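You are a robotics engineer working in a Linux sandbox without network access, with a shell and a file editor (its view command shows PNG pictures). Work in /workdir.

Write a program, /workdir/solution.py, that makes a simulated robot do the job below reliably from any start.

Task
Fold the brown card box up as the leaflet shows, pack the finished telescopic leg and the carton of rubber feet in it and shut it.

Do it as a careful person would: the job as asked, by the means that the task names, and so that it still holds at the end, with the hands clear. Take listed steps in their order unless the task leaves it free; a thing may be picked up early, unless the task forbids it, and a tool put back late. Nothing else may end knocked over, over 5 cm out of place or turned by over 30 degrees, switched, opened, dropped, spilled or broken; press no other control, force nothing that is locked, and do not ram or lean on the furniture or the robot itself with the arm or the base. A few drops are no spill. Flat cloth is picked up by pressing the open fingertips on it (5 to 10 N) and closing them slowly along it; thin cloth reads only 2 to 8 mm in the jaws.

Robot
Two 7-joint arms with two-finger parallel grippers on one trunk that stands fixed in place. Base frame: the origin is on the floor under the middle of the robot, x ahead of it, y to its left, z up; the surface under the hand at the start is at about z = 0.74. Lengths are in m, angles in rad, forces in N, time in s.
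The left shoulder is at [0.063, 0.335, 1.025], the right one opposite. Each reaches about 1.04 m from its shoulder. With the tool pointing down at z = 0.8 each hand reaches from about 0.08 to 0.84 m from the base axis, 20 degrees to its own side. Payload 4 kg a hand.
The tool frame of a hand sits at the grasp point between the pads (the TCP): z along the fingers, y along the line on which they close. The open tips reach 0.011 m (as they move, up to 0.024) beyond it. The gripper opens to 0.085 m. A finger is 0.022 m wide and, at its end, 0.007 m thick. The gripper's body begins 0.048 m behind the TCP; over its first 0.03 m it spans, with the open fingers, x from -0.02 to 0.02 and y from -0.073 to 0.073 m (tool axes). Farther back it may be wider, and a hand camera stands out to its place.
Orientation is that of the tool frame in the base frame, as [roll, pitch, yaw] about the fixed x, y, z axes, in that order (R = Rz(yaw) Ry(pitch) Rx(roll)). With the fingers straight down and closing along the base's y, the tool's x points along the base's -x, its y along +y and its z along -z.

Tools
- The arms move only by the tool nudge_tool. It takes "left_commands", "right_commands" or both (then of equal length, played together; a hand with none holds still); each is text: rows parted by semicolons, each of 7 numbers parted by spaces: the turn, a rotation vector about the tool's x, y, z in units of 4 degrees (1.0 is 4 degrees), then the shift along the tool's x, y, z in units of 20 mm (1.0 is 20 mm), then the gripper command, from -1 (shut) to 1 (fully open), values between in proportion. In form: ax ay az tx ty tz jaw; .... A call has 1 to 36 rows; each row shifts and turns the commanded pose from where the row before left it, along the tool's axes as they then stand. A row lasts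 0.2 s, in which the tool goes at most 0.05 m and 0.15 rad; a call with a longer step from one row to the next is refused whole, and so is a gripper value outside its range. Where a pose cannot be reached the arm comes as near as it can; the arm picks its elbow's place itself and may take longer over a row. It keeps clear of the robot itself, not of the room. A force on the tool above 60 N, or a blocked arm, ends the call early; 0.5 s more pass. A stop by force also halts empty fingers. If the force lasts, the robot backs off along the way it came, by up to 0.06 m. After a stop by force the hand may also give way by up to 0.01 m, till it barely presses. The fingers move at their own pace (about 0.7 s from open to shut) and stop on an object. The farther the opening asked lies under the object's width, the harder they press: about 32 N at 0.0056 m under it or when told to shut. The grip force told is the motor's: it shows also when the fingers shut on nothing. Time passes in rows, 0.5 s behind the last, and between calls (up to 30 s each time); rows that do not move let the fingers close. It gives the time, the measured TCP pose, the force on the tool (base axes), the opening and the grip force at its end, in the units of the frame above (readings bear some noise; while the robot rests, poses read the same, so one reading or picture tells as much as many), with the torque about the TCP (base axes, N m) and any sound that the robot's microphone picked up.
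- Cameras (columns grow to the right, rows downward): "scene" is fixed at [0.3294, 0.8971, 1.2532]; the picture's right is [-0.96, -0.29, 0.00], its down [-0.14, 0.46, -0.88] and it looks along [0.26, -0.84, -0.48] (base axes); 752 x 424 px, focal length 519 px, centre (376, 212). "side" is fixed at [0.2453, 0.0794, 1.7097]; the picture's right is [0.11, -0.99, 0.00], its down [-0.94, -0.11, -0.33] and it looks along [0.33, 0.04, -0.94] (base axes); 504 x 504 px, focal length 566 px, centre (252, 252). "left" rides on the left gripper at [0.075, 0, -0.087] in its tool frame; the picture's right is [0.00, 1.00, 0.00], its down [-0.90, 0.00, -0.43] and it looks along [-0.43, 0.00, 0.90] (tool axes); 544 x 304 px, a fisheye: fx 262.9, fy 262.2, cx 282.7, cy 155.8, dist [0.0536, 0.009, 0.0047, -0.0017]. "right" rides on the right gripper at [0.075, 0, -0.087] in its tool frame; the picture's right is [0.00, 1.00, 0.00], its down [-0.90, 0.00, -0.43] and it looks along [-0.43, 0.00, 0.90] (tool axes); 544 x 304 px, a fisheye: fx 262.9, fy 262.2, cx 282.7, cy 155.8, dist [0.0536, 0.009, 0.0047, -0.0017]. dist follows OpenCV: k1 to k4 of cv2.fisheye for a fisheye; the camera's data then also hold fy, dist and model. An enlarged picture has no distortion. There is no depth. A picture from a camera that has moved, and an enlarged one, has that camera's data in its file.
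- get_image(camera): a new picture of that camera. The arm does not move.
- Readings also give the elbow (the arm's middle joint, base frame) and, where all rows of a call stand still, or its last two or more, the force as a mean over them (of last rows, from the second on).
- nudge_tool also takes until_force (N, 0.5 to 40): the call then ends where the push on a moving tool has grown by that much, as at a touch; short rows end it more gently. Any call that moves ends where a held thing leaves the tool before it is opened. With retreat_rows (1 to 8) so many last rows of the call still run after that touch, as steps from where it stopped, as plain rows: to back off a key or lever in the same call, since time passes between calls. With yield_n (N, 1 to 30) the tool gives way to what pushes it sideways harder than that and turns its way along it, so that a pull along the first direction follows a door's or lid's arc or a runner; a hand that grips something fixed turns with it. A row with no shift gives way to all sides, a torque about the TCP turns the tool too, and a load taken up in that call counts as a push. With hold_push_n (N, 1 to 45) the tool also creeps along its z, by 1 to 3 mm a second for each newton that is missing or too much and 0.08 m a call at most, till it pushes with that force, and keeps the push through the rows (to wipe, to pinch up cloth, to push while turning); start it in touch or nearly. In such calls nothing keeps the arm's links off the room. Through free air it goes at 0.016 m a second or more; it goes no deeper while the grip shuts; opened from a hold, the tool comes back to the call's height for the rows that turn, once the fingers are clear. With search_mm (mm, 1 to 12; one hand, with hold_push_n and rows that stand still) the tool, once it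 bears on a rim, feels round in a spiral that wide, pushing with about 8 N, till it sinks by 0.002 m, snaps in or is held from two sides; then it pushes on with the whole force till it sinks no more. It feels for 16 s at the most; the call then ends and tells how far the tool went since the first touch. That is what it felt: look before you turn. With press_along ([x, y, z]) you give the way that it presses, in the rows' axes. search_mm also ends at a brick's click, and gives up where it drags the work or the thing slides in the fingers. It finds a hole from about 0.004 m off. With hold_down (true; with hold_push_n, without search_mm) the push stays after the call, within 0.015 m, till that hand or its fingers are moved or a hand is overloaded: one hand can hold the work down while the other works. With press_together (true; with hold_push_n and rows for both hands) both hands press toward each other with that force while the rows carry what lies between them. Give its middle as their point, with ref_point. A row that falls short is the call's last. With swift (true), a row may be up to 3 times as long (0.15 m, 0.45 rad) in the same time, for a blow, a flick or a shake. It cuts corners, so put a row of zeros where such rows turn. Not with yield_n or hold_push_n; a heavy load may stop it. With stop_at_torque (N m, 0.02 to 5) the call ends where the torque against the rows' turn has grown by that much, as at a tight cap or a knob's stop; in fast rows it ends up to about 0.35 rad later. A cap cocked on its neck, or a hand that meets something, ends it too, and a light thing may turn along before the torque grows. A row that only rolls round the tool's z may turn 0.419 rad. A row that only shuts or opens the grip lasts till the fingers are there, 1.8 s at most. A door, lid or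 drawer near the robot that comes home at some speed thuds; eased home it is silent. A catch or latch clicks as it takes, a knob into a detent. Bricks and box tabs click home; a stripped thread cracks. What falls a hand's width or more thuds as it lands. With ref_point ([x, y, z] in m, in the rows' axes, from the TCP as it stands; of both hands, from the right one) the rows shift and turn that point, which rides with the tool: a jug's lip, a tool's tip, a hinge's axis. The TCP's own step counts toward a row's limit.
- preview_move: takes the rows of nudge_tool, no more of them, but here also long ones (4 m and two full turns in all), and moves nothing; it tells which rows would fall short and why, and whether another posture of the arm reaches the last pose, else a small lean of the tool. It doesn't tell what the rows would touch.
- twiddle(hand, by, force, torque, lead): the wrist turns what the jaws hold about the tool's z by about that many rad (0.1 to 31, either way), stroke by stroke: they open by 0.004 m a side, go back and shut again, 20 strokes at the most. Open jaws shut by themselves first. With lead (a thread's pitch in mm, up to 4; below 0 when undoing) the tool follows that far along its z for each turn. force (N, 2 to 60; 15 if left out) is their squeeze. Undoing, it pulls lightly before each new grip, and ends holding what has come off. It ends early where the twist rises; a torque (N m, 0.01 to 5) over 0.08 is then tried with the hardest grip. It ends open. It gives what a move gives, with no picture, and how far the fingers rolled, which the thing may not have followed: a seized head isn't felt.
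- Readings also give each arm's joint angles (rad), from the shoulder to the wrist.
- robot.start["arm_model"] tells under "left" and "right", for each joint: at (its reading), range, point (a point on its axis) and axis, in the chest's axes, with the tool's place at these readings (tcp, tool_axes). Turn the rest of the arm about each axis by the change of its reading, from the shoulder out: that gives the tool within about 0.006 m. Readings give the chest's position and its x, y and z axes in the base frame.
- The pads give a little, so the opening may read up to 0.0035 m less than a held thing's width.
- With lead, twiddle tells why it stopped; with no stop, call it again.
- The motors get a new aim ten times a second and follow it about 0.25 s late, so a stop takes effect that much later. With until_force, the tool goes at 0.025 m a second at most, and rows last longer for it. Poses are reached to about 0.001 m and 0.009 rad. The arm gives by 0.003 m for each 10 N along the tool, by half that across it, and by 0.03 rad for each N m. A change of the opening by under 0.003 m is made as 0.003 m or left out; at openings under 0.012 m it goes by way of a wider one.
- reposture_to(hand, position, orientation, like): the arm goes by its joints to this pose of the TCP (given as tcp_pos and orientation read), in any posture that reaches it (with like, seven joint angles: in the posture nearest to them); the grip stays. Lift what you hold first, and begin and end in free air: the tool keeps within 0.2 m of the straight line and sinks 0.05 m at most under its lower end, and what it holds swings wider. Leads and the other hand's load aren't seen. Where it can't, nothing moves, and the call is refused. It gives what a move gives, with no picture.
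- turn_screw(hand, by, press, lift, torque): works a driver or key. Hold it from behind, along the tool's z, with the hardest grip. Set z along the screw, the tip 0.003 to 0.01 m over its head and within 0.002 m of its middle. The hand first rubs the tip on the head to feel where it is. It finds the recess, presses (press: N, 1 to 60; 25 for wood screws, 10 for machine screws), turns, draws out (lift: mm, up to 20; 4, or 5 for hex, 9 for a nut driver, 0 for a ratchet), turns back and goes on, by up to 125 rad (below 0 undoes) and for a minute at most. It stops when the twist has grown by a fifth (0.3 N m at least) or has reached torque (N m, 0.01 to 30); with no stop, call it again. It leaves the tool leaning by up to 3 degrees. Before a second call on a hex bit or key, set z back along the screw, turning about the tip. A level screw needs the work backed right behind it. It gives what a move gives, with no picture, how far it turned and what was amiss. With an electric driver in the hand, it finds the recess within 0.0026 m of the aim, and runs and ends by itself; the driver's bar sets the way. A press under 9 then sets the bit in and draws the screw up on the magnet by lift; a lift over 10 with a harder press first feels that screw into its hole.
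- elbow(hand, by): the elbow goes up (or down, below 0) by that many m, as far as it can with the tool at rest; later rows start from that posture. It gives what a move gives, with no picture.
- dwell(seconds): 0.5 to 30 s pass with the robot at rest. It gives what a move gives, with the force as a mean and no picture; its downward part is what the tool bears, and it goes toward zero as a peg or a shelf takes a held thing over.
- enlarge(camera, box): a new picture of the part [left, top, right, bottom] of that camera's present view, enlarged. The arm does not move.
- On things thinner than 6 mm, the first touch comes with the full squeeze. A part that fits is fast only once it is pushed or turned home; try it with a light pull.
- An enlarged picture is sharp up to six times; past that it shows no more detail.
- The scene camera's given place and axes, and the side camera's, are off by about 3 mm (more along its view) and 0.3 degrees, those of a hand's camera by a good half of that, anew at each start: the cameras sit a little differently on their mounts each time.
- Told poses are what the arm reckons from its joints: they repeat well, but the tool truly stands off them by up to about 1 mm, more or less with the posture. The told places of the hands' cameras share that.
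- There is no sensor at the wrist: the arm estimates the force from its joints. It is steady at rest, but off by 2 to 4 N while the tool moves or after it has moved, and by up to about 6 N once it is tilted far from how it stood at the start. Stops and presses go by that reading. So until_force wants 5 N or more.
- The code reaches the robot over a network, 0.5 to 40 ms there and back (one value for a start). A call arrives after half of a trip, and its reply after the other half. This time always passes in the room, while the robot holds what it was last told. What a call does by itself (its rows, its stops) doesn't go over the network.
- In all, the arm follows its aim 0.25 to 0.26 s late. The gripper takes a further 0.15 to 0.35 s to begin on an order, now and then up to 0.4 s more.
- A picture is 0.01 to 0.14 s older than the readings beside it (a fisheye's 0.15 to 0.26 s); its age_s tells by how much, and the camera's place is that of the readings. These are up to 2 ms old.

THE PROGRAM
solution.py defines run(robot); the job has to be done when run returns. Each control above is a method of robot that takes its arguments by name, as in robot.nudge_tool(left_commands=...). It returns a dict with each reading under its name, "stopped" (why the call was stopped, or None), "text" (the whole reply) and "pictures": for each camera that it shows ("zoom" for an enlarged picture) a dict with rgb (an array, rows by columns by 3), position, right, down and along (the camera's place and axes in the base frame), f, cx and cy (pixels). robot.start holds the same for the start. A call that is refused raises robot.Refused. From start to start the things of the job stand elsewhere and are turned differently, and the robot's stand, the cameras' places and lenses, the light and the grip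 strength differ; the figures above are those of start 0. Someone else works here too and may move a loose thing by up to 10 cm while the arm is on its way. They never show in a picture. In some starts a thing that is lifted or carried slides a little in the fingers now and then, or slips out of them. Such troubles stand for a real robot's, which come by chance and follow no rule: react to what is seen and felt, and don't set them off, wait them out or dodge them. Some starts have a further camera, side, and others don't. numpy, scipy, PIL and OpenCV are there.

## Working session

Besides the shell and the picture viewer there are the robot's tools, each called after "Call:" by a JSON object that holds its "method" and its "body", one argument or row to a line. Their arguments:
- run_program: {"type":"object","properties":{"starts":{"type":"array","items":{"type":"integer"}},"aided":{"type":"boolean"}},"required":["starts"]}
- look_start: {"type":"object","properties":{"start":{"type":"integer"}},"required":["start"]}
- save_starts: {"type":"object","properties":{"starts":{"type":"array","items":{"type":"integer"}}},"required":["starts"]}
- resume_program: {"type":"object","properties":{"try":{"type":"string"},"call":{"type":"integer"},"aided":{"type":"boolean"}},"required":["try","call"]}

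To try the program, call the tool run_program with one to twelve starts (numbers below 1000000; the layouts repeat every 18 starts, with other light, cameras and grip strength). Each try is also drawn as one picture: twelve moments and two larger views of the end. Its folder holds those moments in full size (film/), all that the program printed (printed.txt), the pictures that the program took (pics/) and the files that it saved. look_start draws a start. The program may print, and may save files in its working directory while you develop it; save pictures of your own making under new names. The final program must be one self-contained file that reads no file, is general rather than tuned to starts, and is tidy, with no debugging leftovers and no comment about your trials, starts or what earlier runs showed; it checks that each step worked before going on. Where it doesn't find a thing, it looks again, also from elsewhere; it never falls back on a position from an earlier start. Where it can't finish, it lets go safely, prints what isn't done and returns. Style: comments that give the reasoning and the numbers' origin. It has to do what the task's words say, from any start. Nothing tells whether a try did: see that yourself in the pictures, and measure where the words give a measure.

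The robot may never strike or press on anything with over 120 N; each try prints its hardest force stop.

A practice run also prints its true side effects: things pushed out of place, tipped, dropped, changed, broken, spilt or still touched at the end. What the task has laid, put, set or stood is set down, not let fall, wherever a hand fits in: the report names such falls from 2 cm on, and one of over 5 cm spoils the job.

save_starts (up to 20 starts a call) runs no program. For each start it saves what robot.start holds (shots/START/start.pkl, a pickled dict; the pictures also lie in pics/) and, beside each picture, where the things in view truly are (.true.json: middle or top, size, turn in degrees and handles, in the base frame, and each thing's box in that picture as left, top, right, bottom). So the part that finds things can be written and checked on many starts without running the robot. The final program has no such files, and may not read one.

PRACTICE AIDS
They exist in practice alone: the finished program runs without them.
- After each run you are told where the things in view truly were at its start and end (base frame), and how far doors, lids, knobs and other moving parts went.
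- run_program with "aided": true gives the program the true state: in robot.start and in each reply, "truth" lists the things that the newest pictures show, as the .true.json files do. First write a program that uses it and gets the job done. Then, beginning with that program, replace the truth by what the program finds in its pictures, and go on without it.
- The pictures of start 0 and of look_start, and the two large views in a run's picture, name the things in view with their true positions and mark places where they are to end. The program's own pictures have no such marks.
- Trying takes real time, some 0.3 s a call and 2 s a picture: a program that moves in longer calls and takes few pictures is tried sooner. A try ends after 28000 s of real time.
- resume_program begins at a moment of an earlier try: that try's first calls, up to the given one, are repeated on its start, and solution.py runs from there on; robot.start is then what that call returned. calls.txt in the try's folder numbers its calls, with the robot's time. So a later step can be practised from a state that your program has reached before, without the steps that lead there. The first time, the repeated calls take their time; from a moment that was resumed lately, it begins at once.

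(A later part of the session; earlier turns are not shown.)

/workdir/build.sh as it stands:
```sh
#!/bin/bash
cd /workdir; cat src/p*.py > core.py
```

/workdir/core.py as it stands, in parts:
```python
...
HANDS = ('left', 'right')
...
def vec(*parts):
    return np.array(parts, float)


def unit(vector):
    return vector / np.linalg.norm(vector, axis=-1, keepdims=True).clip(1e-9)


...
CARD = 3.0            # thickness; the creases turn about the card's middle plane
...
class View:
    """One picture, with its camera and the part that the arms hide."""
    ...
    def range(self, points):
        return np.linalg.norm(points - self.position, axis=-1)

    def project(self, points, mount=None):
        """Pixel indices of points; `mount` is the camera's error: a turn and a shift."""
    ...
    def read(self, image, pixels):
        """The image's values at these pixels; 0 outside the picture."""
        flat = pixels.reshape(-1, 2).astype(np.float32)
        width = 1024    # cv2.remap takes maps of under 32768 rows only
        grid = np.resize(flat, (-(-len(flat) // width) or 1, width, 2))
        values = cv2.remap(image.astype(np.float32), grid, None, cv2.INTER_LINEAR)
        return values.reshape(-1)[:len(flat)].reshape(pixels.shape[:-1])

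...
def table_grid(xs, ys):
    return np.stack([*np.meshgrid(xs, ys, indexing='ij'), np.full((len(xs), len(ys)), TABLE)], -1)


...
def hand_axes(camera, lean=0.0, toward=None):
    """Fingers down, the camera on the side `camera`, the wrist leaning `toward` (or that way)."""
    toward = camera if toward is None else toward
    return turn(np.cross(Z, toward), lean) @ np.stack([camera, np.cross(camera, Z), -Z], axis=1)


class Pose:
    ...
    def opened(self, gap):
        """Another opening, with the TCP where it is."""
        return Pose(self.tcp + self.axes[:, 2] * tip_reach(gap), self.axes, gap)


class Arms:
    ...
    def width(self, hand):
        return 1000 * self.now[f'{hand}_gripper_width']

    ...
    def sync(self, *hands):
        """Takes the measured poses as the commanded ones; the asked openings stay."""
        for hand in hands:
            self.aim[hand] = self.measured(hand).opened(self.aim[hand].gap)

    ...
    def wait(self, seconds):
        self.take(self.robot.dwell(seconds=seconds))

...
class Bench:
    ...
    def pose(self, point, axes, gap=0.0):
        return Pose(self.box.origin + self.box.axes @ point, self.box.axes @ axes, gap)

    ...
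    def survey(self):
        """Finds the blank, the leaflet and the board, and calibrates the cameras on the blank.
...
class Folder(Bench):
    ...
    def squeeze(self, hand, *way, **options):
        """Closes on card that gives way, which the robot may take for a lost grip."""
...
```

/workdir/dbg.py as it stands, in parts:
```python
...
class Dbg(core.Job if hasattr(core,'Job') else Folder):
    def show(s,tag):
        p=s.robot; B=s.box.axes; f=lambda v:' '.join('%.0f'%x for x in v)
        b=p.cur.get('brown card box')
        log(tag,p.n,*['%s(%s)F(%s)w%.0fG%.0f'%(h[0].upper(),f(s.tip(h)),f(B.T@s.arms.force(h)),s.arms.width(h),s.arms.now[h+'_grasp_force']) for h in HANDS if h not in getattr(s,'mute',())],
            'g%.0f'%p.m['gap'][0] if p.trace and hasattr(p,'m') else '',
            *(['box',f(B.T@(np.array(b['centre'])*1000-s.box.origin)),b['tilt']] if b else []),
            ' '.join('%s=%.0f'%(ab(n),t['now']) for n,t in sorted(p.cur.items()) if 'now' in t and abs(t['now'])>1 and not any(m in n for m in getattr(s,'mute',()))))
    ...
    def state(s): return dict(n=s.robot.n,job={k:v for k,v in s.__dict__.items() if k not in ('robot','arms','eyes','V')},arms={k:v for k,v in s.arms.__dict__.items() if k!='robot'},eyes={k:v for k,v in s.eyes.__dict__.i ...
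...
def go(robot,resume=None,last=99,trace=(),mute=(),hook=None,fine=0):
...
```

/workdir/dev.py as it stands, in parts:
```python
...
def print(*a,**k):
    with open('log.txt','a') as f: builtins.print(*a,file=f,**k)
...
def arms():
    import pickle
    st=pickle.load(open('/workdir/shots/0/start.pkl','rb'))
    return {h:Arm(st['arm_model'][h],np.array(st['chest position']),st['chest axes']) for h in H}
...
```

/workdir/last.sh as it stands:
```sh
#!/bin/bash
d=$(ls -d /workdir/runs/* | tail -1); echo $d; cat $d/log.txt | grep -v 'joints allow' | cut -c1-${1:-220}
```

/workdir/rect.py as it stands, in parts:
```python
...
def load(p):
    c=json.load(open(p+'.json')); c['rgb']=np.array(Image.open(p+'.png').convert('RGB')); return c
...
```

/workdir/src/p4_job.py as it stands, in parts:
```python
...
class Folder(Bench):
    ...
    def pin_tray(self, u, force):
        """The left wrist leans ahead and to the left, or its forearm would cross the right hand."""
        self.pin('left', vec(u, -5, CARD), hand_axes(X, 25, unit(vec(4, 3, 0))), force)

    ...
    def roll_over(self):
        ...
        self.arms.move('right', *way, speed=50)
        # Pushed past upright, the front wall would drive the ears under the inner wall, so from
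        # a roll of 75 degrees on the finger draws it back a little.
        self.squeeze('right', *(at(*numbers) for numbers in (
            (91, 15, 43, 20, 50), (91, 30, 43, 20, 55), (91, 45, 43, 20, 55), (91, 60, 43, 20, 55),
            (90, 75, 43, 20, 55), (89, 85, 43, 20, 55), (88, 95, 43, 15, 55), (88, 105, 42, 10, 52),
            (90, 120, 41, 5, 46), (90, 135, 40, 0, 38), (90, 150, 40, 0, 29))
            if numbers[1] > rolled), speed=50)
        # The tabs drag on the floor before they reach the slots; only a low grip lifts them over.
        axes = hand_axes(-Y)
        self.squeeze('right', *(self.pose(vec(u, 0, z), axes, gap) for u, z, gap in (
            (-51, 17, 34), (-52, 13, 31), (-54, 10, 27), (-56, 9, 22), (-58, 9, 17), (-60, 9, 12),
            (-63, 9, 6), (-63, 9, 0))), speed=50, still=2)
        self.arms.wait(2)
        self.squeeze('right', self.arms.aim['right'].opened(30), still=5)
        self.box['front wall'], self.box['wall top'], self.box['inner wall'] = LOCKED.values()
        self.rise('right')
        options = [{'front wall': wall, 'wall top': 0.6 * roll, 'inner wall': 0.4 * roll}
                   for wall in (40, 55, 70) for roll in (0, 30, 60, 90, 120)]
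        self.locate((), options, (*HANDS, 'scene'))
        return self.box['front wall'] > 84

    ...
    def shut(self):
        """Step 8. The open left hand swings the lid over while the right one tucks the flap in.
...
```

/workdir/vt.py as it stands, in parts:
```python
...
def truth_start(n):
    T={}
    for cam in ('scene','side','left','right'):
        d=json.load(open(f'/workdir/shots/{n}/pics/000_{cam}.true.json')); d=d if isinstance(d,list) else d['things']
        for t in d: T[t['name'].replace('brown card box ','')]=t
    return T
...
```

Call:
{"method": "resume_program", "body": {
  "try": "049_start8",
  "call": 281,
  "aided": true
}}

```text
start 8: the program ran to its end; ended at 428 s after 12 calls; force stops 0; side effects: spares box is still touched; spares box inner is still touched; spares box left back ear is still touched; picture: runs/051_start8/film.png
truly, at the start (base frame, m): brown card box middle [0.463, 0.151, 0.741], turned -81.0 degrees; finished telescopic leg middle [0.431, -0.073, 0.76], turned 3.0 degrees; brown card box inside top [0.465, 0.151, 0.743], turned -81.0 degrees; carton of rubber feet middle [0.43, -0.136, 0.76], turned 3.0 degrees; brown card box left back ear middle [0.535, 0.287, 0.741], turned to 0.0 degrees (shut 90.0, open 0.0); brown card box left side middle [0.444, 0.273, 0.741], turned to 0.0 degrees (shut 90.0, open 0.0); order board middle [0.439, -0.105, 0.752], turned -87.0 degrees; brown card box left lid wing middle [0.628, 0.289, 0.741], turned to 0.0 degrees (shut 90.0, open 0.0); brown card box left front ear middle [0.353, 0.258, 0.741], turned to -0.0 degrees (shut 90.0, open 0.0); brown card box back wall middle [0.555, 0.165, 0.741], turned to -0.0 degrees (shut 90.0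, open 0.0); brown card box right side middle [0.482, 0.029, 0.741], turned to 0.0 degrees (shut 90.0, open 0.0); brown card box lid middle [0.642, 0.179, 0.741], turned to -0.0 degrees (shut 90.0, open 0.0); brown card box right back ear middle [0.573, 0.043, 0.741], turned to 0.0 degrees (shut 90.0, open 0.0); brown card box right front ear middle [0.39, 0.015, 0.741], turned to -0.0 degrees (shut 90.0, open 0.0); brown card box front wall middle [0.371, 0.137, 0.741], turned to -0.0 degrees (shut 90.0, open 0.0); brown card box lid flap middle [0.724, 0.191, 0.741], turned to 0.0 degrees (shut 90.0, open 0.0)
truly, at the end (base frame, m): brown card box middle [0.478, 0.191, 0.741], turned -89.0 degrees; finished telescopic leg middle [0.431, -0.073, 0.76], turned 3.0 degrees; brown card box inside top [0.48, 0.191, 0.743], turned -89.0 degrees; carton of rubber feet middle [0.43, -0.136, 0.76], turned 3.0 degrees; brown card box front wall middle [0.411, 0.19, 0.768], turned to 88.9 degrees (shut 90.0, open 0.0); brown card box inner wall middle [0.426, 0.19, 0.77], turned to 67.4 degrees (shut 90.0, open 0.0); brown card box wall top middle [0.414, 0.19, 0.794], turned to 93.6 degrees (shut 90.0, open 0.0); brown card box back wall middle [0.571, 0.193, 0.742], turned to 0.4 degrees (shut 90.0, open 0.0); brown card box right back ear middle [0.544, 0.125, 0.768], turned to 87.7 degrees (shut 90.0, open 0.0); brown card box right front ear middle [0.416, 0.123, 0.768], turned to 89.6 degrees (shut 90.0, open 0.0); brown card box left front ear middle [0.413, 0.257, 0.768], turned to 89.5 degrees (shut 90.0, open 0.0); brown card box left back ear middle [0.542, 0.26, 0.768], turned to 85.9 degrees (shut 90.0, open 0.0); brown card box right side middle [0.48, 0.095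, 0.768], turned to 90.4 degrees (shut 90.0, open 0.0); brown card box left side middle [0.476, 0.288, 0.768], turned to 90.2 degrees (shut 90.0, open 0.0); brown card box lid middle [0.659, 0.195, 0.742], turned to -0.4 degrees (shut 90.0, open 0.0); brown card box right lid wing middle [0.664, 0.083, 0.742], turned to 0.0 degrees (shut 90.0, open 0.0)
truly, parts that move: brown card box left back ear turns from 90 (shut) to 0 (open) degrees: 0 at the start, 0 to 86.4 on the way, 85.9 at the end; brown card box left side turns from 90 (shut) to 0 (open) degrees: 0 at the start, 0 to 90.2 on the way, 90.2 at the end; brown card box left lid wing turns from 90 (shut) to 0 (open) degrees: 0 at the start, 0 to 0 on the way, 0 at the end; brown card box left front ear turns from 90 (shut) to 0 (open) degrees: -0 at the start, -0 to 89.5 on the way, 89.5 at the end; brown card box back wall turns from 90 (shut) to 0 (open) degrees: -0 at the start, -0 to 0.4 on the way, 0.4 at the end; brown card box right side turns from 90 (shut) to 0 (open) degrees: 0 at the start, 0 to 90.5 on the way, 90.4 at the end; brown card box lid turns from 90 (shut) to 0 (open) degrees: -0 at the start, -0.4 to -0 on the way, -0.4 at the end; brown card box right back ear turns from 90 (shut) to 0 (open) degrees: 0 at the start, 0 to 87.8 on the way, 87.7 at the end
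```

```bash
cd /workdir && ./last.sh 170 | head -70
```

```text
/workdir/runs/051_start8
  . 255 L(43 -10 6)F(-5 -1 29)w0G13 R(-50 2 17)F(-1 -1 5)w36G3 g143 box 0 0 1 0 fw=90 iw=46 wt=98
  STOP 256 stopped in row 1 (right hand): the held thing left the tool; the commanded pose is now the measured one
  . 256 L(43 -10 6)F(-5 -0 30)w0G12 R(-52 0 10)F(3 0 -1)w35G2 g144 box 0 0 1 0 fw=90 iw=53 wt=98
  . 257 L(43 -10 6)F(-5 -0 30)w0G12 R(-54 0 9)F(3 0 1)w35G1 g144 box 0 0 1 0 fw=90 iw=55 wt=98
  . 258 L(43 -10 6)F(-5 -0 30)w0G12 R(-57 0 6)F(4 -0 3)w35G3 g148 box 0 0 1 0 fw=90 iw=60 wt=98
  . 259 L(43 -10 6)F(-5 -0 30)w0G12 R(-58 -0 6)F(8 1 1)w36G3 g149 box 0 0 1 0 fw=90 iw=61 wt=97
  . 260 L(43 -10 6)F(-6 -0 30)w0G12 R(-60 -1 7)F(10 2 -1)w36G5 g151 box 0 0 1 0 fw=89 iw=64 wt=96
  . 261 L(43 -10 6)F(-6 -0 30)w0G12 R(-61 -1 8)F(13 1 -1)w37G6 g153 box 0 0 1 0 fw=89 iw=64 wt=96
  . 262 L(43 -10 6)F(-6 -0 30)w0G13 R(-63 -3 11)F(15 0 -2)w38G7 g156 box -1 0 1 0 fw=89 iw=64 wt=96
  . 263 L(42 -10 6)F(-7 0 30)w0G12 R(-65 -3 13)F(17 -1 -2)w38G8 g159 box -2 -1 1 0 fw=89 iw=66 wt=95
  . 264 L(42 -10 6)F(-8 -0 30)w0G12 R(-67 -4 15)F(18 -0 -2)w38G9 g161 box -2 -1 1 0 fw=89 iw=66 wt=95
end 265 L(41 -10 6)F(-9 0 30)w0G12 R(-68 -4 16)F(17 -1 -2)w38G8 g160 box -3 -1 1 0 fw=89 iw=67 wt=94
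== end call 265 real=9
```

```bash
cd /workdir && cat > solution.py <<'E'
import sys; sys.path.insert(0,'/workdir')
from dbg import go,log
from core import *
def hook(j):
    j.arms.wait(0.5); j.arms.sync(*HANDS); j.arms.aim['right']=j.arms.aim['right'].opened(29)
    j.box.state[:3]=[480.6,191.6,1.0]
    j.robot.trace=True; axes=hand_axes(-Y)
    def seq(L):
        for u,z,gap in L: j.squeeze('right',j.pose(vec(u,0,z),axes,gap),speed=30,still=2)
    seq([(-51,13,34),(-54,7,32),(-60,3,28),(-66,2,22),(-70,2,0),(-74,2,0),(-76,2,0),(-76,2,0),(-76,2,0),(-66,5,0)])
    j.arms.wait(2); j.show('end')
def run(robot): go(robot,resume=('049_start8',7),last=-1,hook=hook,mute=('back','ear','side','left'))
E
```

```text
(no output)
```

Call:
{"method": "resume_program", "body": {
  "try": "049_start8",
  "call": 281,
  "aided": true
}}

```text
start 8: the program ran to its end; ended at 432 s after 12 calls; force stops 0; side effects: spares box is still touched; spares box front is still touched; spares box inner is still touched; spares box left back ear is still touched; picture: runs/052_start8/film.png
truly, at the start (base frame, m): brown card box middle [0.463, 0.151, 0.741], turned -81.0 degrees; finished telescopic leg middle [0.431, -0.073, 0.76], turned 3.0 degrees; brown card box inside top [0.465, 0.151, 0.743], turned -81.0 degrees; carton of rubber feet middle [0.43, -0.136, 0.76], turned 3.0 degrees; brown card box left back ear middle [0.535, 0.287, 0.741], turned to 0.0 degrees (shut 90.0, open 0.0); brown card box left side middle [0.444, 0.273, 0.741], turned to 0.0 degrees (shut 90.0, open 0.0); order board middle [0.439, -0.105, 0.752], turned -87.0 degrees; brown card box left lid wing middle [0.628, 0.289, 0.741], turned to 0.0 degrees (shut 90.0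, open 0.0); brown card box left front ear middle [0.353, 0.258, 0.741], turned to -0.0 degrees (shut 90.0, open 0.0); brown card box back wall middle [0.555, 0.165, 0.741], turned to -0.0 degrees (shut 90.0, open 0.0); brown card box right side middle [0.482, 0.029, 0.741], turned to 0.0 degrees (shut 90.0, open 0.0); brown card box lid middle [0.642, 0.179, 0.741], turned to -0.0 degrees (shut 90.0, open 0.0); brown card box right back ear middle [0.573, 0.043, 0.741], turned to 0.0 degrees (shut 90.0, open 0.0); brown card box right front ear middle [0.39, 0.015, 0.741], turned to -0.0 degrees (shut 90.0, open 0.0); brown card box front wall middle [0.371, 0.137, 0.741], turned to -0.0 degrees (shut 90.0, open 0.0); brown card box lid flap middle [0.724, 0.191, 0.741], turned to 0.0 degrees (shut 90.0, open 0.0)
truly, at the end (base frame, m): brown card box middle [0.48, 0.192, 0.741], turned -89.0 degrees; finished telescopic leg middle [0.431, -0.073, 0.76], turned 3.0 degrees; brown card box inside top [0.482, 0.192, 0.743], turned -89.0 degrees; carton of rubber feet middle [0.43, -0.136, 0.76], turned 3.0 degrees; brown card box inner wall middle [0.42, 0.19, 0.77], turned to 104.6 degrees (shut 90.0, open 0.0); brown card box front wall middle [0.413, 0.19, 0.768], turned to 89.8 degrees (shut 90.0, open 0.0); brown card box wall top middle [0.417, 0.19, 0.795], turned to 75.7 degrees (shut 90.0, open 0.0); brown card box back wall middle [0.573, 0.193, 0.741], turned to 0.2 degrees (shut 90.0, open 0.0); brown card box right back ear middle [0.546, 0.126, 0.768], turned to 87.8 degrees (shut 90.0, open 0.0); brown card box right front ear middle [0.418, 0.123, 0.768], turned to 89.6 degrees (shut 90.0, open 0.0); brown card box left back ear middle [0.544,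 0.26, 0.768], turned to 86.2 degrees (shut 90.0, open 0.0); brown card box right side middle [0.482, 0.095, 0.768], turned to 90.2 degrees (shut 90.0, open 0.0); brown card box left side middle [0.478, 0.288, 0.768], turned to 90.2 degrees (shut 90.0, open 0.0); brown card box lid middle [0.661, 0.195, 0.742], turned to -0.1 degrees (shut 90.0, open 0.0); brown card box right lid wing middle [0.666, 0.083, 0.742], turned to 0.0 degrees (shut 90.0, open 0.0); brown card box left lid wing middle [0.662, 0.307, 0.742], turned to 0.0 degrees (shut 90.0, open 0.0)
truly, parts that move: brown card box left back ear turns from 90 (shut) to 0 (open) degrees: 0 at the start, 0 to 86.4 on the way, 86.2 at the end; brown card box left side turns from 90 (shut) to 0 (open) degrees: 0 at the start, 0 to 90.2 on the way, 90.2 at the end; brown card box left lid wing turns from 90 (shut) to 0 (open) degrees: 0 at the start, 0 to 0 on the way, 0 at the end; brown card box left front ear turns from 90 (shut) to 0 (open) degrees: -0 at the start, -0 to -0 on the way, -0 at the end; brown card box back wall turns from 90 (shut) to 0 (open) degrees: -0 at the start, -0 to 0.2 on the way, 0.2 at the end; brown card box right side turns from 90 (shut) to 0 (open) degrees: 0 at the start, 0 to 90.5 on the way, 90.2 at the end; brown card box lid turns from 90 (shut) to 0 (open) degrees: -0 at the start, -0.1 to -0 on the way, -0.1 at the end; brown card box right back ear turns from 90 (shut) to 0 (open) degrees: 0 at the start, 0 to 87.8 on the way, 87.8 at the end
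```

```bash
cd /workdir && ./last.sh 170 | head -70
```

```text
/workdir/runs/052_start8
  . 255 R(-50 2 18)F(-1 -1 5)w36G3 g143 box 0 0 1 0 fw=90 iw=45 wt=98
  . 256 R(-52 1 11)F(1 0 3)w32G2 g143 box 0 0 1 0 fw=90 iw=53 wt=98
  . 257 R(-54 1 7)F(7 0 4)w29G3 g147 box 0 0 1 0 fw=90 iw=60 wt=98
  . 258 R(-55 0 8)F(12 2 3)w26G8 g149 box 0 0 1 0 fw=89 iw=64 wt=96
  . 259 R(-60 0 8)F(9 -1 6)w18G17 g153 box -1 0 1 0 fw=89 iw=94 wt=76
  . 260 R(-64 -0 8)F(11 -0 6)w10G12 g156 box -1 0 1 0 fw=90 iw=108 wt=72
  . 261 R(-64 -0 8)F(14 1 3)w10G12 g156 box -1 0 1 0 fw=90 iw=107 wt=73
  . 262 R(-64 -0 8)F(14 1 3)w10G11 g156 box -1 0 1 0 fw=90 iw=106 wt=74
  . 263 R(-64 -0 8)F(14 1 3)w10G12 g156 box -1 0 1 0 fw=90 iw=105 wt=75
  . 264 R(-64 -0 8)F(3 -1 2)w10G12 g155 box -1 0 1 0 fw=90 iw=105 wt=76
end 265 R(-64 -0 8)F(3 -1 2)w9G12 g155 box -1 0 1 0 fw=90 iw=105 wt=76
== end call 265 real=10
```

```bash
cd /workdir
python3 - <<'E'
p='src/p4_job.py'; s=open(p).read()
s=s.replace("vec(u, -5, CARD), hand_axes(X, 25, unit(vec(4, 3, 0))), force)","vec(u, -12, CARD), hand_axes(X, 22, unit(vec(2, 1, 0))), force)")
a=s.index("        # The tabs drag on the floor before"); b=s.index("        self.box['front wall'], self.box['wall top']")
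s=s[:a]+'''        # The tabs drag on the floor before they reach the slots. It takes 20 N right above the
        # floor to drive them over, so the arm pulls with another 10 N while the jaws shut.
        def grip(u, z, gap):
            return self.pose(vec(u, 0, z), hand_axes(-Y), gap)

        self.squeeze('right', grip(-51, 13, 34), speed=30)
        for pull in (-74, -79, -84):
            self.squeeze('right', grip(-54, 7, 32), grip(-60, 3, 28), grip(-66, 2, 22),
                         grip(pull + 4, 2, 0), grip(pull, 2, 0), speed=30, still=2)
            self.arms.wait(4)
            if self.arms.width('right') < 12:       # two walls and the gap between them
                break
        self.squeeze('right', grip(-64, 6, 0), speed=30)
        self.squeeze('right', grip(-64, 6, 30), still=5)
'''+s[b:]
open(p,'w').write(s)
E
./build.sh; cat > solution.py <<'E'
import sys; sys.path.insert(0,'/workdir')
from dbg import go
def run(robot): go(robot)
E
```

```text
(no output)
```

Call:
{"method": "run_program", "body": {
  "starts": [7],
  "aided": true
}}

```text
start 7: the program ran to its end; ended at 771 s after 466 calls; force stops 0; side effects: none; picture: runs/053_start7/film.png
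truly, at the start (base frame, m): brown card box middle [0.394, 0.157, 0.741], turned -30.0 degrees; finished telescopic leg middle [0.385, -0.185, 0.76], turned -99.0 degrees; brown card box inside top [0.395, 0.158, 0.743], turned -30.0 degrees; carton of rubber feet middle [0.324, -0.172, 0.76], turned -99.0 degrees; order board middle [0.352, -0.186, 0.752], turned 171.0 degrees; brown card box back wall middle [0.441, 0.237, 0.741], turned to -0.0 degrees (shut 90.0, open 0.0); brown card box lid middle [0.485, 0.314, 0.741], turned to -0.0 degrees (shut 90.0, open 0.0); brown card box right front ear middle [0.455, 0.015, 0.741], turned to -0.0 degrees (shut 90.0, open 0.0); brown card box right back ear middle [0.547, 0.175, 0.741], turned to 0.0 degrees (shut 90.0, open 0.0); brown card box right lid wing middle [0.583, 0.261, 0.741], turned to 0.0 degrees (shut 90.0, open 0.0); brown card box lid flap middle [0.526, 0.386, 0.741], turned to 0.0 degrees (shut 90.0, open 0.0); brown card box left lid wing middle [0.389, 0.372, 0.741], turned to 0.0 degrees (shut 90.0, open 0.0); brown card box right side middle [0.501, 0.095, 0.741], turned to -0.0 degrees (shut 90.0, open 0.0); brown card box left back ear middle [0.334, 0.298, 0.741], turned to 0.0 degrees (shut 90.0, open 0.0); brown card box left side middle [0.287, 0.218, 0.741], turned to -0.0 degrees (shut 90.0, open 0.0); brown card box inner wall middle [0.318, 0.024, 0.741], turned to 0.0 degrees (shut 90.0, open 0.0)
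truly, at the end (base frame, m): brown card box middle [0.38, 0.189, 0.741], turned -50.0 degrees; finished telescopic leg middle [0.385, -0.185, 0.76], turned -99.0 degrees; brown card box inside top [0.382, 0.19, 0.743], turned -50.0 degrees; carton of rubber feet middle [0.324, -0.172, 0.76], turned -99.0 degrees; brown card box left back ear middle [0.386, 0.282, 0.768], turned to 89.5 degrees (shut 90.0, open 0.0); brown card box right front ear middle [0.375, 0.097, 0.768], turned to 89.6 degrees (shut 90.0, open 0.0); brown card box right lid wing middle [0.443, 0.121, 0.775], turned to 88.0 degrees (shut 90.0, open 0.0); brown card box right side middle [0.442, 0.115, 0.768], turned to 89.5 degrees (shut 90.0, open 0.0); brown card box back wall middle [0.433, 0.233, 0.768], turned to 87.6 degrees (shut 90.0, open 0.0); brown card box left lid wing middle [0.324, 0.263, 0.775], turned to 88.0 degrees (shut 90.0, open 0.0); brown card box wall top middle [0.332, 0.149, 0.795], turned to 85.6 degrees (shut 90.0, open 0.0); brown card box left side middle [0.319, 0.264, 0.768], turned to 89.6 degrees (shut 90.0, open 0.0); brown card box lid middle [0.386, 0.194, 0.795], turned to 92.2 degrees (shut 90.0, open 0.0); brown card box lid flap middle [0.338, 0.154, 0.773], turned to 87.5 degrees (shut 90.0, open 0.0); brown card box front wall middle [0.329, 0.146, 0.768], turned to 89.5 degrees (shut 90.0, open 0.0); brown card box inner wall middle [0.335, 0.151, 0.769], turned to 93.6 degrees (shut 90.0, open 0.0)
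truly, parts that move: brown card box back wall turns from 90 (shut) to 0 (open) degrees: -0 at the start, -0.4 to 90.5 on the way, 87.6 at the end; brown card box lid turns from 90 (shut) to 0 (open) degrees: -0 at the start, -0.5 to 92.2 on the way, 92.2 at the end; brown card box right front ear turns from 90 (shut) to 0 (open) degrees: -0 at the start, -34.6 to 150.4 on the way, 89.6 at the end; brown card box right back ear turns from 90 (shut) to 0 (open) degrees: 0 at the start, -34.5 to 150.4 on the way, 89.5 at the end; brown card box right lid wing turns from 90 (shut) to 0 (open) degrees: 0 at the start, 0 to 148.9 on the way, 88 at the end; brown card box lid flap turns from 90 (shut) to 0 (open) degrees: 0 at the start, 0 to 110.1 on the way, 87.5 at the end; brown card box left lid wing turns from 90 (shut) to 0 (open) degrees: 0 at the start, -0.1 to 150.6 on the way, 88 at the end; brown card box right side turns from 90 (shut) to 0 (open) degrees: -0 at the start, -0 to 148.5 on the way, 89.5 at the end
```

```bash
cd /workdir && ./last.sh 190 | grep -v '^  done'
```

```text
/workdir/runs/053_start7
survey [393.9 156.7  60. ] [0.1 0.2 0. ] [ -0.2 742.7] -82.0
== step 0 right side up call 14 t=39 real=21
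  loc 19 [393.3 156.3  60.1] err [-0.7  0.6  0.1] hits 198 1.00 x1
  loc 34 [388.3 177.8  20.6] err [-0.8 -0.2 -0.1] hits 570 0.99 x6
  loc 39 [388.4 177.8  20.6] err [-0.7 -0.2 -0.2] hits 267 1.00 x1
  loc 51 [385.7 186.    5.1] err [-0.7  0.1 -0. ] hits 278 1.00 x1
  loc 56 [386.  186.    5.1] err [-0.4  0.   0. ] hits 286 1.00 x1
  loc 68 [381.5 190.7   0.8] err [-0.5 -0.5  0.1] hits 277 1.00 x1
  loc 76 [381.6 191.2   0.9] err [-0.4  0.   0.2] hits 164 1.00 x1
  loc 100 [381.6 191.7   1.1] err [-1.  -0.1  0.2] hits 294 0.99 x1 rs 86/86
  CHECK right side True got 88 true 86 from 62: 42 29 18 12 18 25 30 34 68 59 35 25 14
  worst gap 165@94 joint 8lj4@22 elbowy -270@15 j6 4@47
== step 1 left side up call 100 t=164 real=93
  loc 110 [381.9 191.6   1. ] err [-0.7 -1.  -0.1] hits 156 0.99 x1
  loc 134 [383.  193.2   0.8] err [-1.  -0.  -0.3] hits 306 0.99 x1 ls 83/88
  CHECK left side True got 88 true 88 from 62: 35 36 12 9 5 7 10 37 42 54 38 8 5
  worst gap 165@128 joint 15lj4@115 elbowy -122@104 j6 17@113
== step 2 left front ear in call 134 t=217 real=121
  loc 150 [384.5 194.2   0.7] err [-0.7  0.   0. ] hits 249 1.00 x1 lfe 86/88
  CHECK left front ear True got 84 true 88 from 62: 5 7 43 43 52 63 61 62 81 78 75 58 64
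  worst gap 176@139 joint 10lj4@145 elbowy -101@135 j6 25@143
== step 3 left back ear in call 150 t=245 real=137
  loc 166 [384.9 194.7   0.5] err [-0.9  0.1 -0. ] hits 288 0.98 x1 lbe 86/89
  CHECK left back ear True got 88 true 89 from 62: 10 8 7 10 17 26 36 37 52 51 50 31 29
  worst gap 180@155 joint 23lj4@158 elbowy -101@151 j6 25@151
== step 4 right back ear in call 166 t=271 real=152
  loc 176 [385.6 194.2   0.6] err [ 0.6 -0.2  0. ] hits 127 0.99 x1
  loc 191 [385.4 194.1   0.5] err [ 0.2 -0.1 -0.1] hits 274 0.99 x1 rbe 86/88
  CHECK right back ear True got 84 true 88 from 62: 7 6 7 17 17 22 27 33 30 28 28 19 15
  worst gap 180@181 joint 15lj4@173 elbowy -149@169 j6 23@182
== step 5 right front ear in call 191 t=312 real=175
  loc 207 [385.4 193.9   0.6] err [-0.4  0.1 -0.1] hits 241 1.00 x1 rfe 86/89
  CHECK right front ear True got 90 true 89 from 62: 22 44 52 55 56 62 52 36 62 63 58 36 45
  worst gap 180@196 joint 15lj4@192 elbowy -160@192 j6 23@192
== step 6 front wall up call 207 t=340 real=192
  loc 217 [385.1 193.9   0.8] err [-0.7  0.1  0.1] hits 89 0.97 x1
  loc 244 [387.  195.4  -0.2] err [-0.4  0.6 -0. ] hits 231 0.99 x1 fw 39/39
  CHECK front wall True got 38 true 39 from 13: 10 6 6 5 7 9 19 29 35 33 13 6 5
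  worst gap 144@237 joint 15lj4@208 elbowy -96@240 j6 23@208
== step 7 inner wall rolled over call 244 t=398 real=224
  loc 254 [387.1 194.3  -0.1] err [-0.3 -0.3  0.2] hits 138 0.99 x1
  loc 282 [386.2 194.2  -0.2] err [-1.2  0.4 -0. ] hits 291 0.98 x1 fw 91/90 iw 95/101 wt 85/78
  worst gap 128@245 joint 14rj7@257 elbowy -44@255 j6 41@245
== step 8 tabs clicked home call 282 t=450 real=250
  TEXT 286 heard: click, click
  worst gap 144@283 joint 31rj7@283 elbowy -34@288 j6 53@287
== step 9 back wall up call 288 t=458 real=254
  loc 295 [386.5 193.7  -0.3] err [-0.9 -0.1 -0.1] hits 258 1.00 x1
  loc 308 [329.3 191.1  -0.4] err [-0.9 -0.3 -0.1] hits 313 1.00 x1
  loc 316 [330.2 191.1  -0.3] err [-0.2 -0.3  0.1] hits 139 1.00 x1
  loc 327 [334.1 190.7  -0. ] err [ 0.8 -1.2  0.4] hits 230 0.97 x1 f 32/33
  CHECK floor True got 34 true 33 from 7: 10 27 13 4 12 10 4 5 13 26 22 13 14
  worst gap 151@289 joint 31rj7@289 elbowy -139@305 j6 15@304
== step 10 right wing in call 327 t=521 real=289
  loc 353 [333.2 190.4  -0.1] err [-1.1 -1.6  0.4] hits 299 0.97 x1 rw 88/87
  CHECK right wing True got 88 true 87 from 63: 45 50 31 20 17 27 37 57 56 55 55 49 36
  worst gap 157@346 joint 40lj4@328 elbowy -122@329 j6 38@329
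== step 11 left wing in call 353 t=571 real=320
  loc 363 [332.7 191.4  -0.5] err [-1.6 -0.6 -0. ] hits 138 0.98 x1 f 34/33
  loc 388 [333.1 191.6   0.3] err [-2.2  0.6  0.3] hits 324 0.96 x1 lw 87/88
  CHECK left wing True got 84 true 88 from 63: 21 38 31 24 15 15 29 36 32 34 25 9 10
  worst gap 157@381 joint 40lj4@354 elbowy -132@357 j6 37@370
== step 12 flap in call 388 t=635 real=354
  loc 413 [333.3 190.1   1. ] err [-1.   0.   0.1] hits 188 0.93 x1 f 58/59
  CHECK flap True got 58 true 59 from 35: 50 49 34 33 33 34 64 131 118 45 34 33 29 27
  worst gap 150@407 joint 47lj6@399 elbowy -106@389 j6 40@407
== step 13 lid shut call 413 t=682 real=380
  loc 419 [333.5 190.    0.8] err [-0.8 -0.1 -0.1] hits 256 1.00 x1 f 33/33
  loc 430 [379.8 188.6  39.7] err [-1.2 -0.5  0. ] hits 338 0.91 x1 bw 35/36
  loc 438 [379.8 190.6  39.5] err [-0.2  0.5 -0. ] hits 181 0.91 x1 bw 35/-1
  loc 449 [380.5 190.   39.9] err [-0.1 -0.9 -0. ] hits 238 0.99 x1 f 58/59 l 62/62
  loc 466 [380.  189.3  39.8] err [-0.2  0.4  0.1] hits 310 1.00 x1 bw 87/88 f 88/88 l 91/92
  worst gap 165@415 joint 12rj6@420 elbowy -232@432 j6 21@454
== end call 466 real=423
```

```bash
cd /workdir
cp core.py core_053.py
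```

```text
(no output)
```

View /workdir/runs/053_start7/film.png

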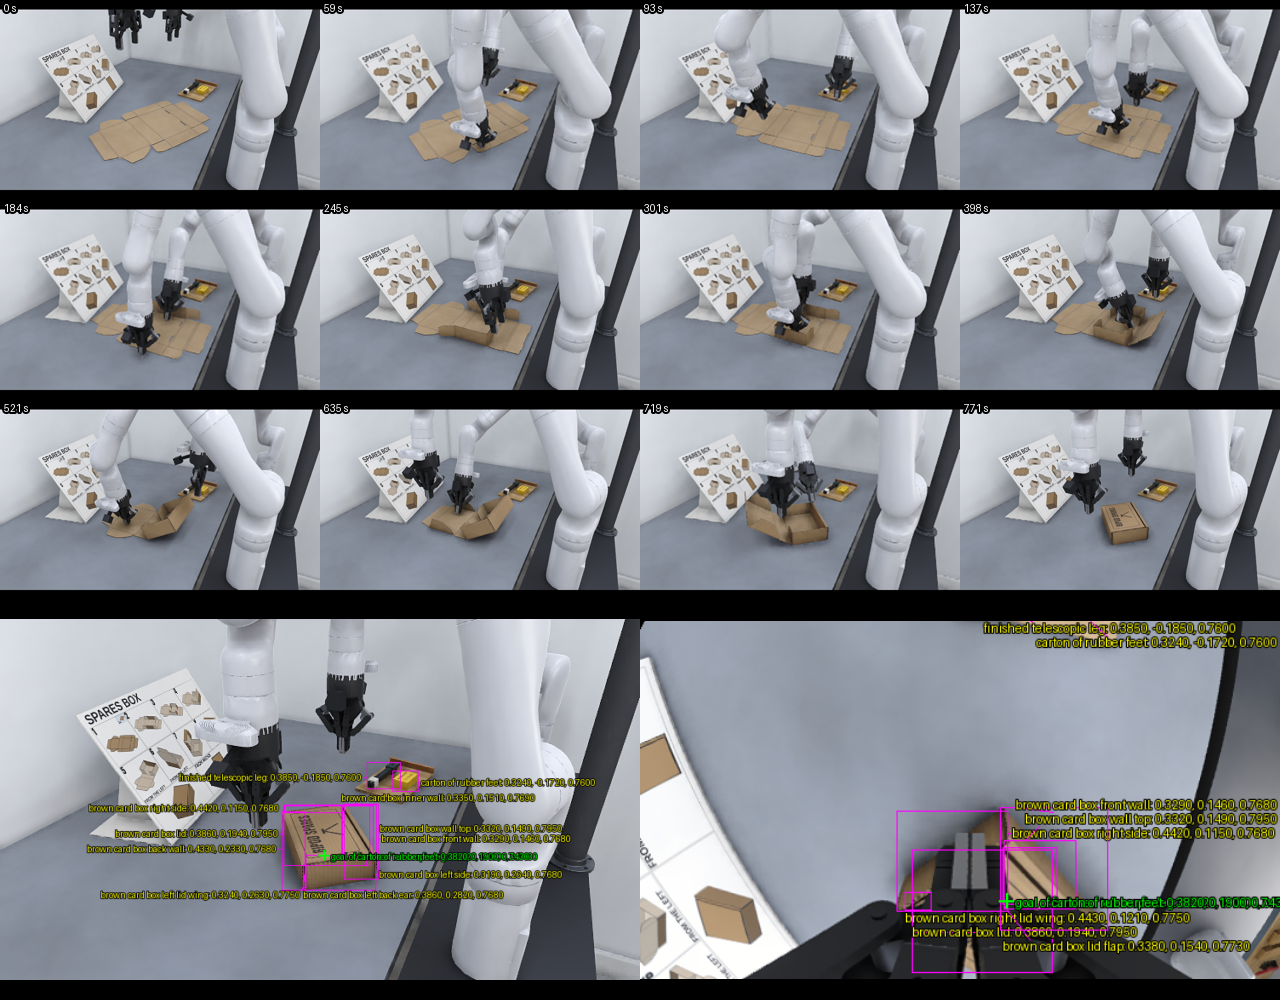

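```bash
cd /workdir && python3 - <<'E'
from vt import *
ims=[]
for n in [0,1,2,3,4,5,6,7,9,10,11,12]:
    L,t0,t1=pickle.load(open(f'runs/041_start{n}/survey.pkl','rb'))
    name,pic,sp=L[7]; v=View(name,pic,np.zeros(6),sp)
    T={t['name']:t for t in (t0['things'] if isinstance(t0,dict) and 'things' in t0 else t0 if isinstance(t0,list) else t0.values())}
    b=T['order board']; c=np.array(b['centre'])*1000
    g=table_grid(np.arange(c[0]+130,c[0]-130,-.75),np.arange(c[1]+130,c[1]-130,-.75)); g[...,2]=765
    q=v.project(g); ims.append(np.stack([v.read(np.asarray(pic['rgb'])[...,k],q) for k in range(3)],-1).astype(np.uint8))
    if n==0: print(json.dumps({k:T[k] for k in T if 'box' not in k},default=str)[:1500])
Image.fromarray(np.vstack([np.hstack(ims[i:i+4]) for i in (0,4,8)])).save('v1.png')
E
```

```text
{"finished telescopic leg": {"name": "finished telescopic leg", "centre": [0.57, -0.09, 0.76], "size": [0.163, 0.024, 0.022], "yaw": -58.0, "tilt": 0, "foot_top_z": [0.749, 0.771]}, "carton of rubber feet": {"name": "carton of rubber feet", "centre": [0.516, -0.119, 0.76], "size": [0.064, 0.04, 0.023], "yaw": -58.0, "tilt": 0, "foot_top_z": [0.749, 0.772]}, "order board": {"name": "order board", "centre": [0.546, -0.112, 0.752], "size": [0.13, 0.2, 0.025], "yaw": -148.0, "tilt": 0, "foot_top_z": [0.74, 0.765]}}Traceback (most recent call last):
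  File "<stdin>", line 7, in <module>
KeyError: 'order board'
```

View /workdir/v1.png

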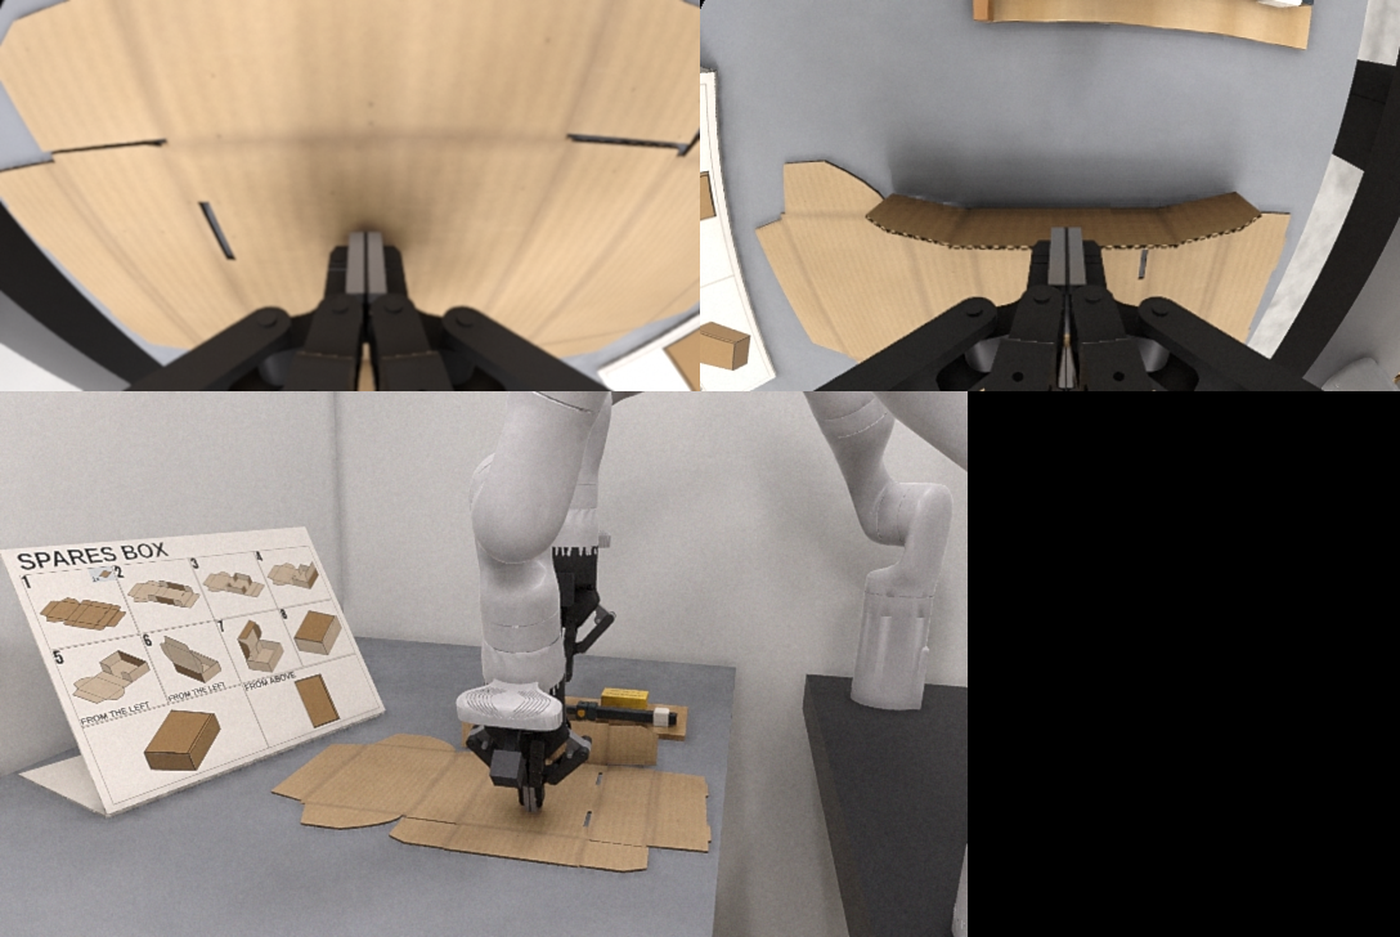

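```bash
cd /workdir && python3 - <<'E'
from vt import *
ims=[]
for n in [0,1,2,3,4,5,6,7,9,10,11,12]:
    L,t0,t1=pickle.load(open(f'runs/041_start{n}/survey.pkl','rb'))
    name,pic,sp=L[7]; v=View(name,pic,np.zeros(6),sp)
    T=truth_start(n)
    b=T['finished telescopic leg']; c=(np.array(b['centre'])+T['carton of rubber feet']['centre'])*500
    print(n,*[(T[k]['size'],T[k]['yaw']) for k in ('finished telescopic leg','carton of rubber feet')])
    g=table_grid(np.arange(c[0]+130,c[0]-130,-.75),np.arange(c[1]+130,c[1]-130,-.75)); g[...,2]=765
    q=v.project(g); ims.append(np.stack([v.read(np.asarray(pic['rgb'])[...,k],q) for k in range(3)],-1).astype(np.uint8))
Image.fromarray(np.vstack([np.hstack(ims[i:i+4]) for i in (0,4,8)])).save('v1.png')
E
```

```text
0 ([0.163, 0.024, 0.022], -58.0) ([0.064, 0.04, 0.023], -58.0)
1 ([0.163, 0.024, 0.022], 22.0) ([0.064, 0.04, 0.023], 22.0)
2 ([0.163, 0.024, 0.022], -26.0) ([0.064, 0.04, 0.023], -26.0)
3 ([0.163, 0.024, 0.022], 91.0) ([0.064, 0.04, 0.023], 91.0)
4 ([0.163, 0.024, 0.022], 75.0) ([0.064, 0.04, 0.023], 75.0)
5 ([0.163, 0.024, 0.022], 1.0) ([0.064, 0.04, 0.023], 1.0)
6 ([0.163, 0.024, 0.022], 37.0) ([0.064, 0.04, 0.023], 37.0)
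7 ([0.163, 0.024, 0.022], -99.0) ([0.064, 0.04, 0.023], -99.0)
9 ([0.163, 0.024, 0.022], 113.0) ([0.064, 0.04, 0.023], 113.0)
10 ([0.163, 0.024, 0.022], 128.0) ([0.064, 0.04, 0.023], 128.0)
11 ([0.163, 0.024, 0.022], -74.0) ([0.064, 0.04, 0.023], -73.0)
12 ([0.163, 0.024, 0.022], -66.0) ([0.064, 0.04, 0.023], -66.0)
```

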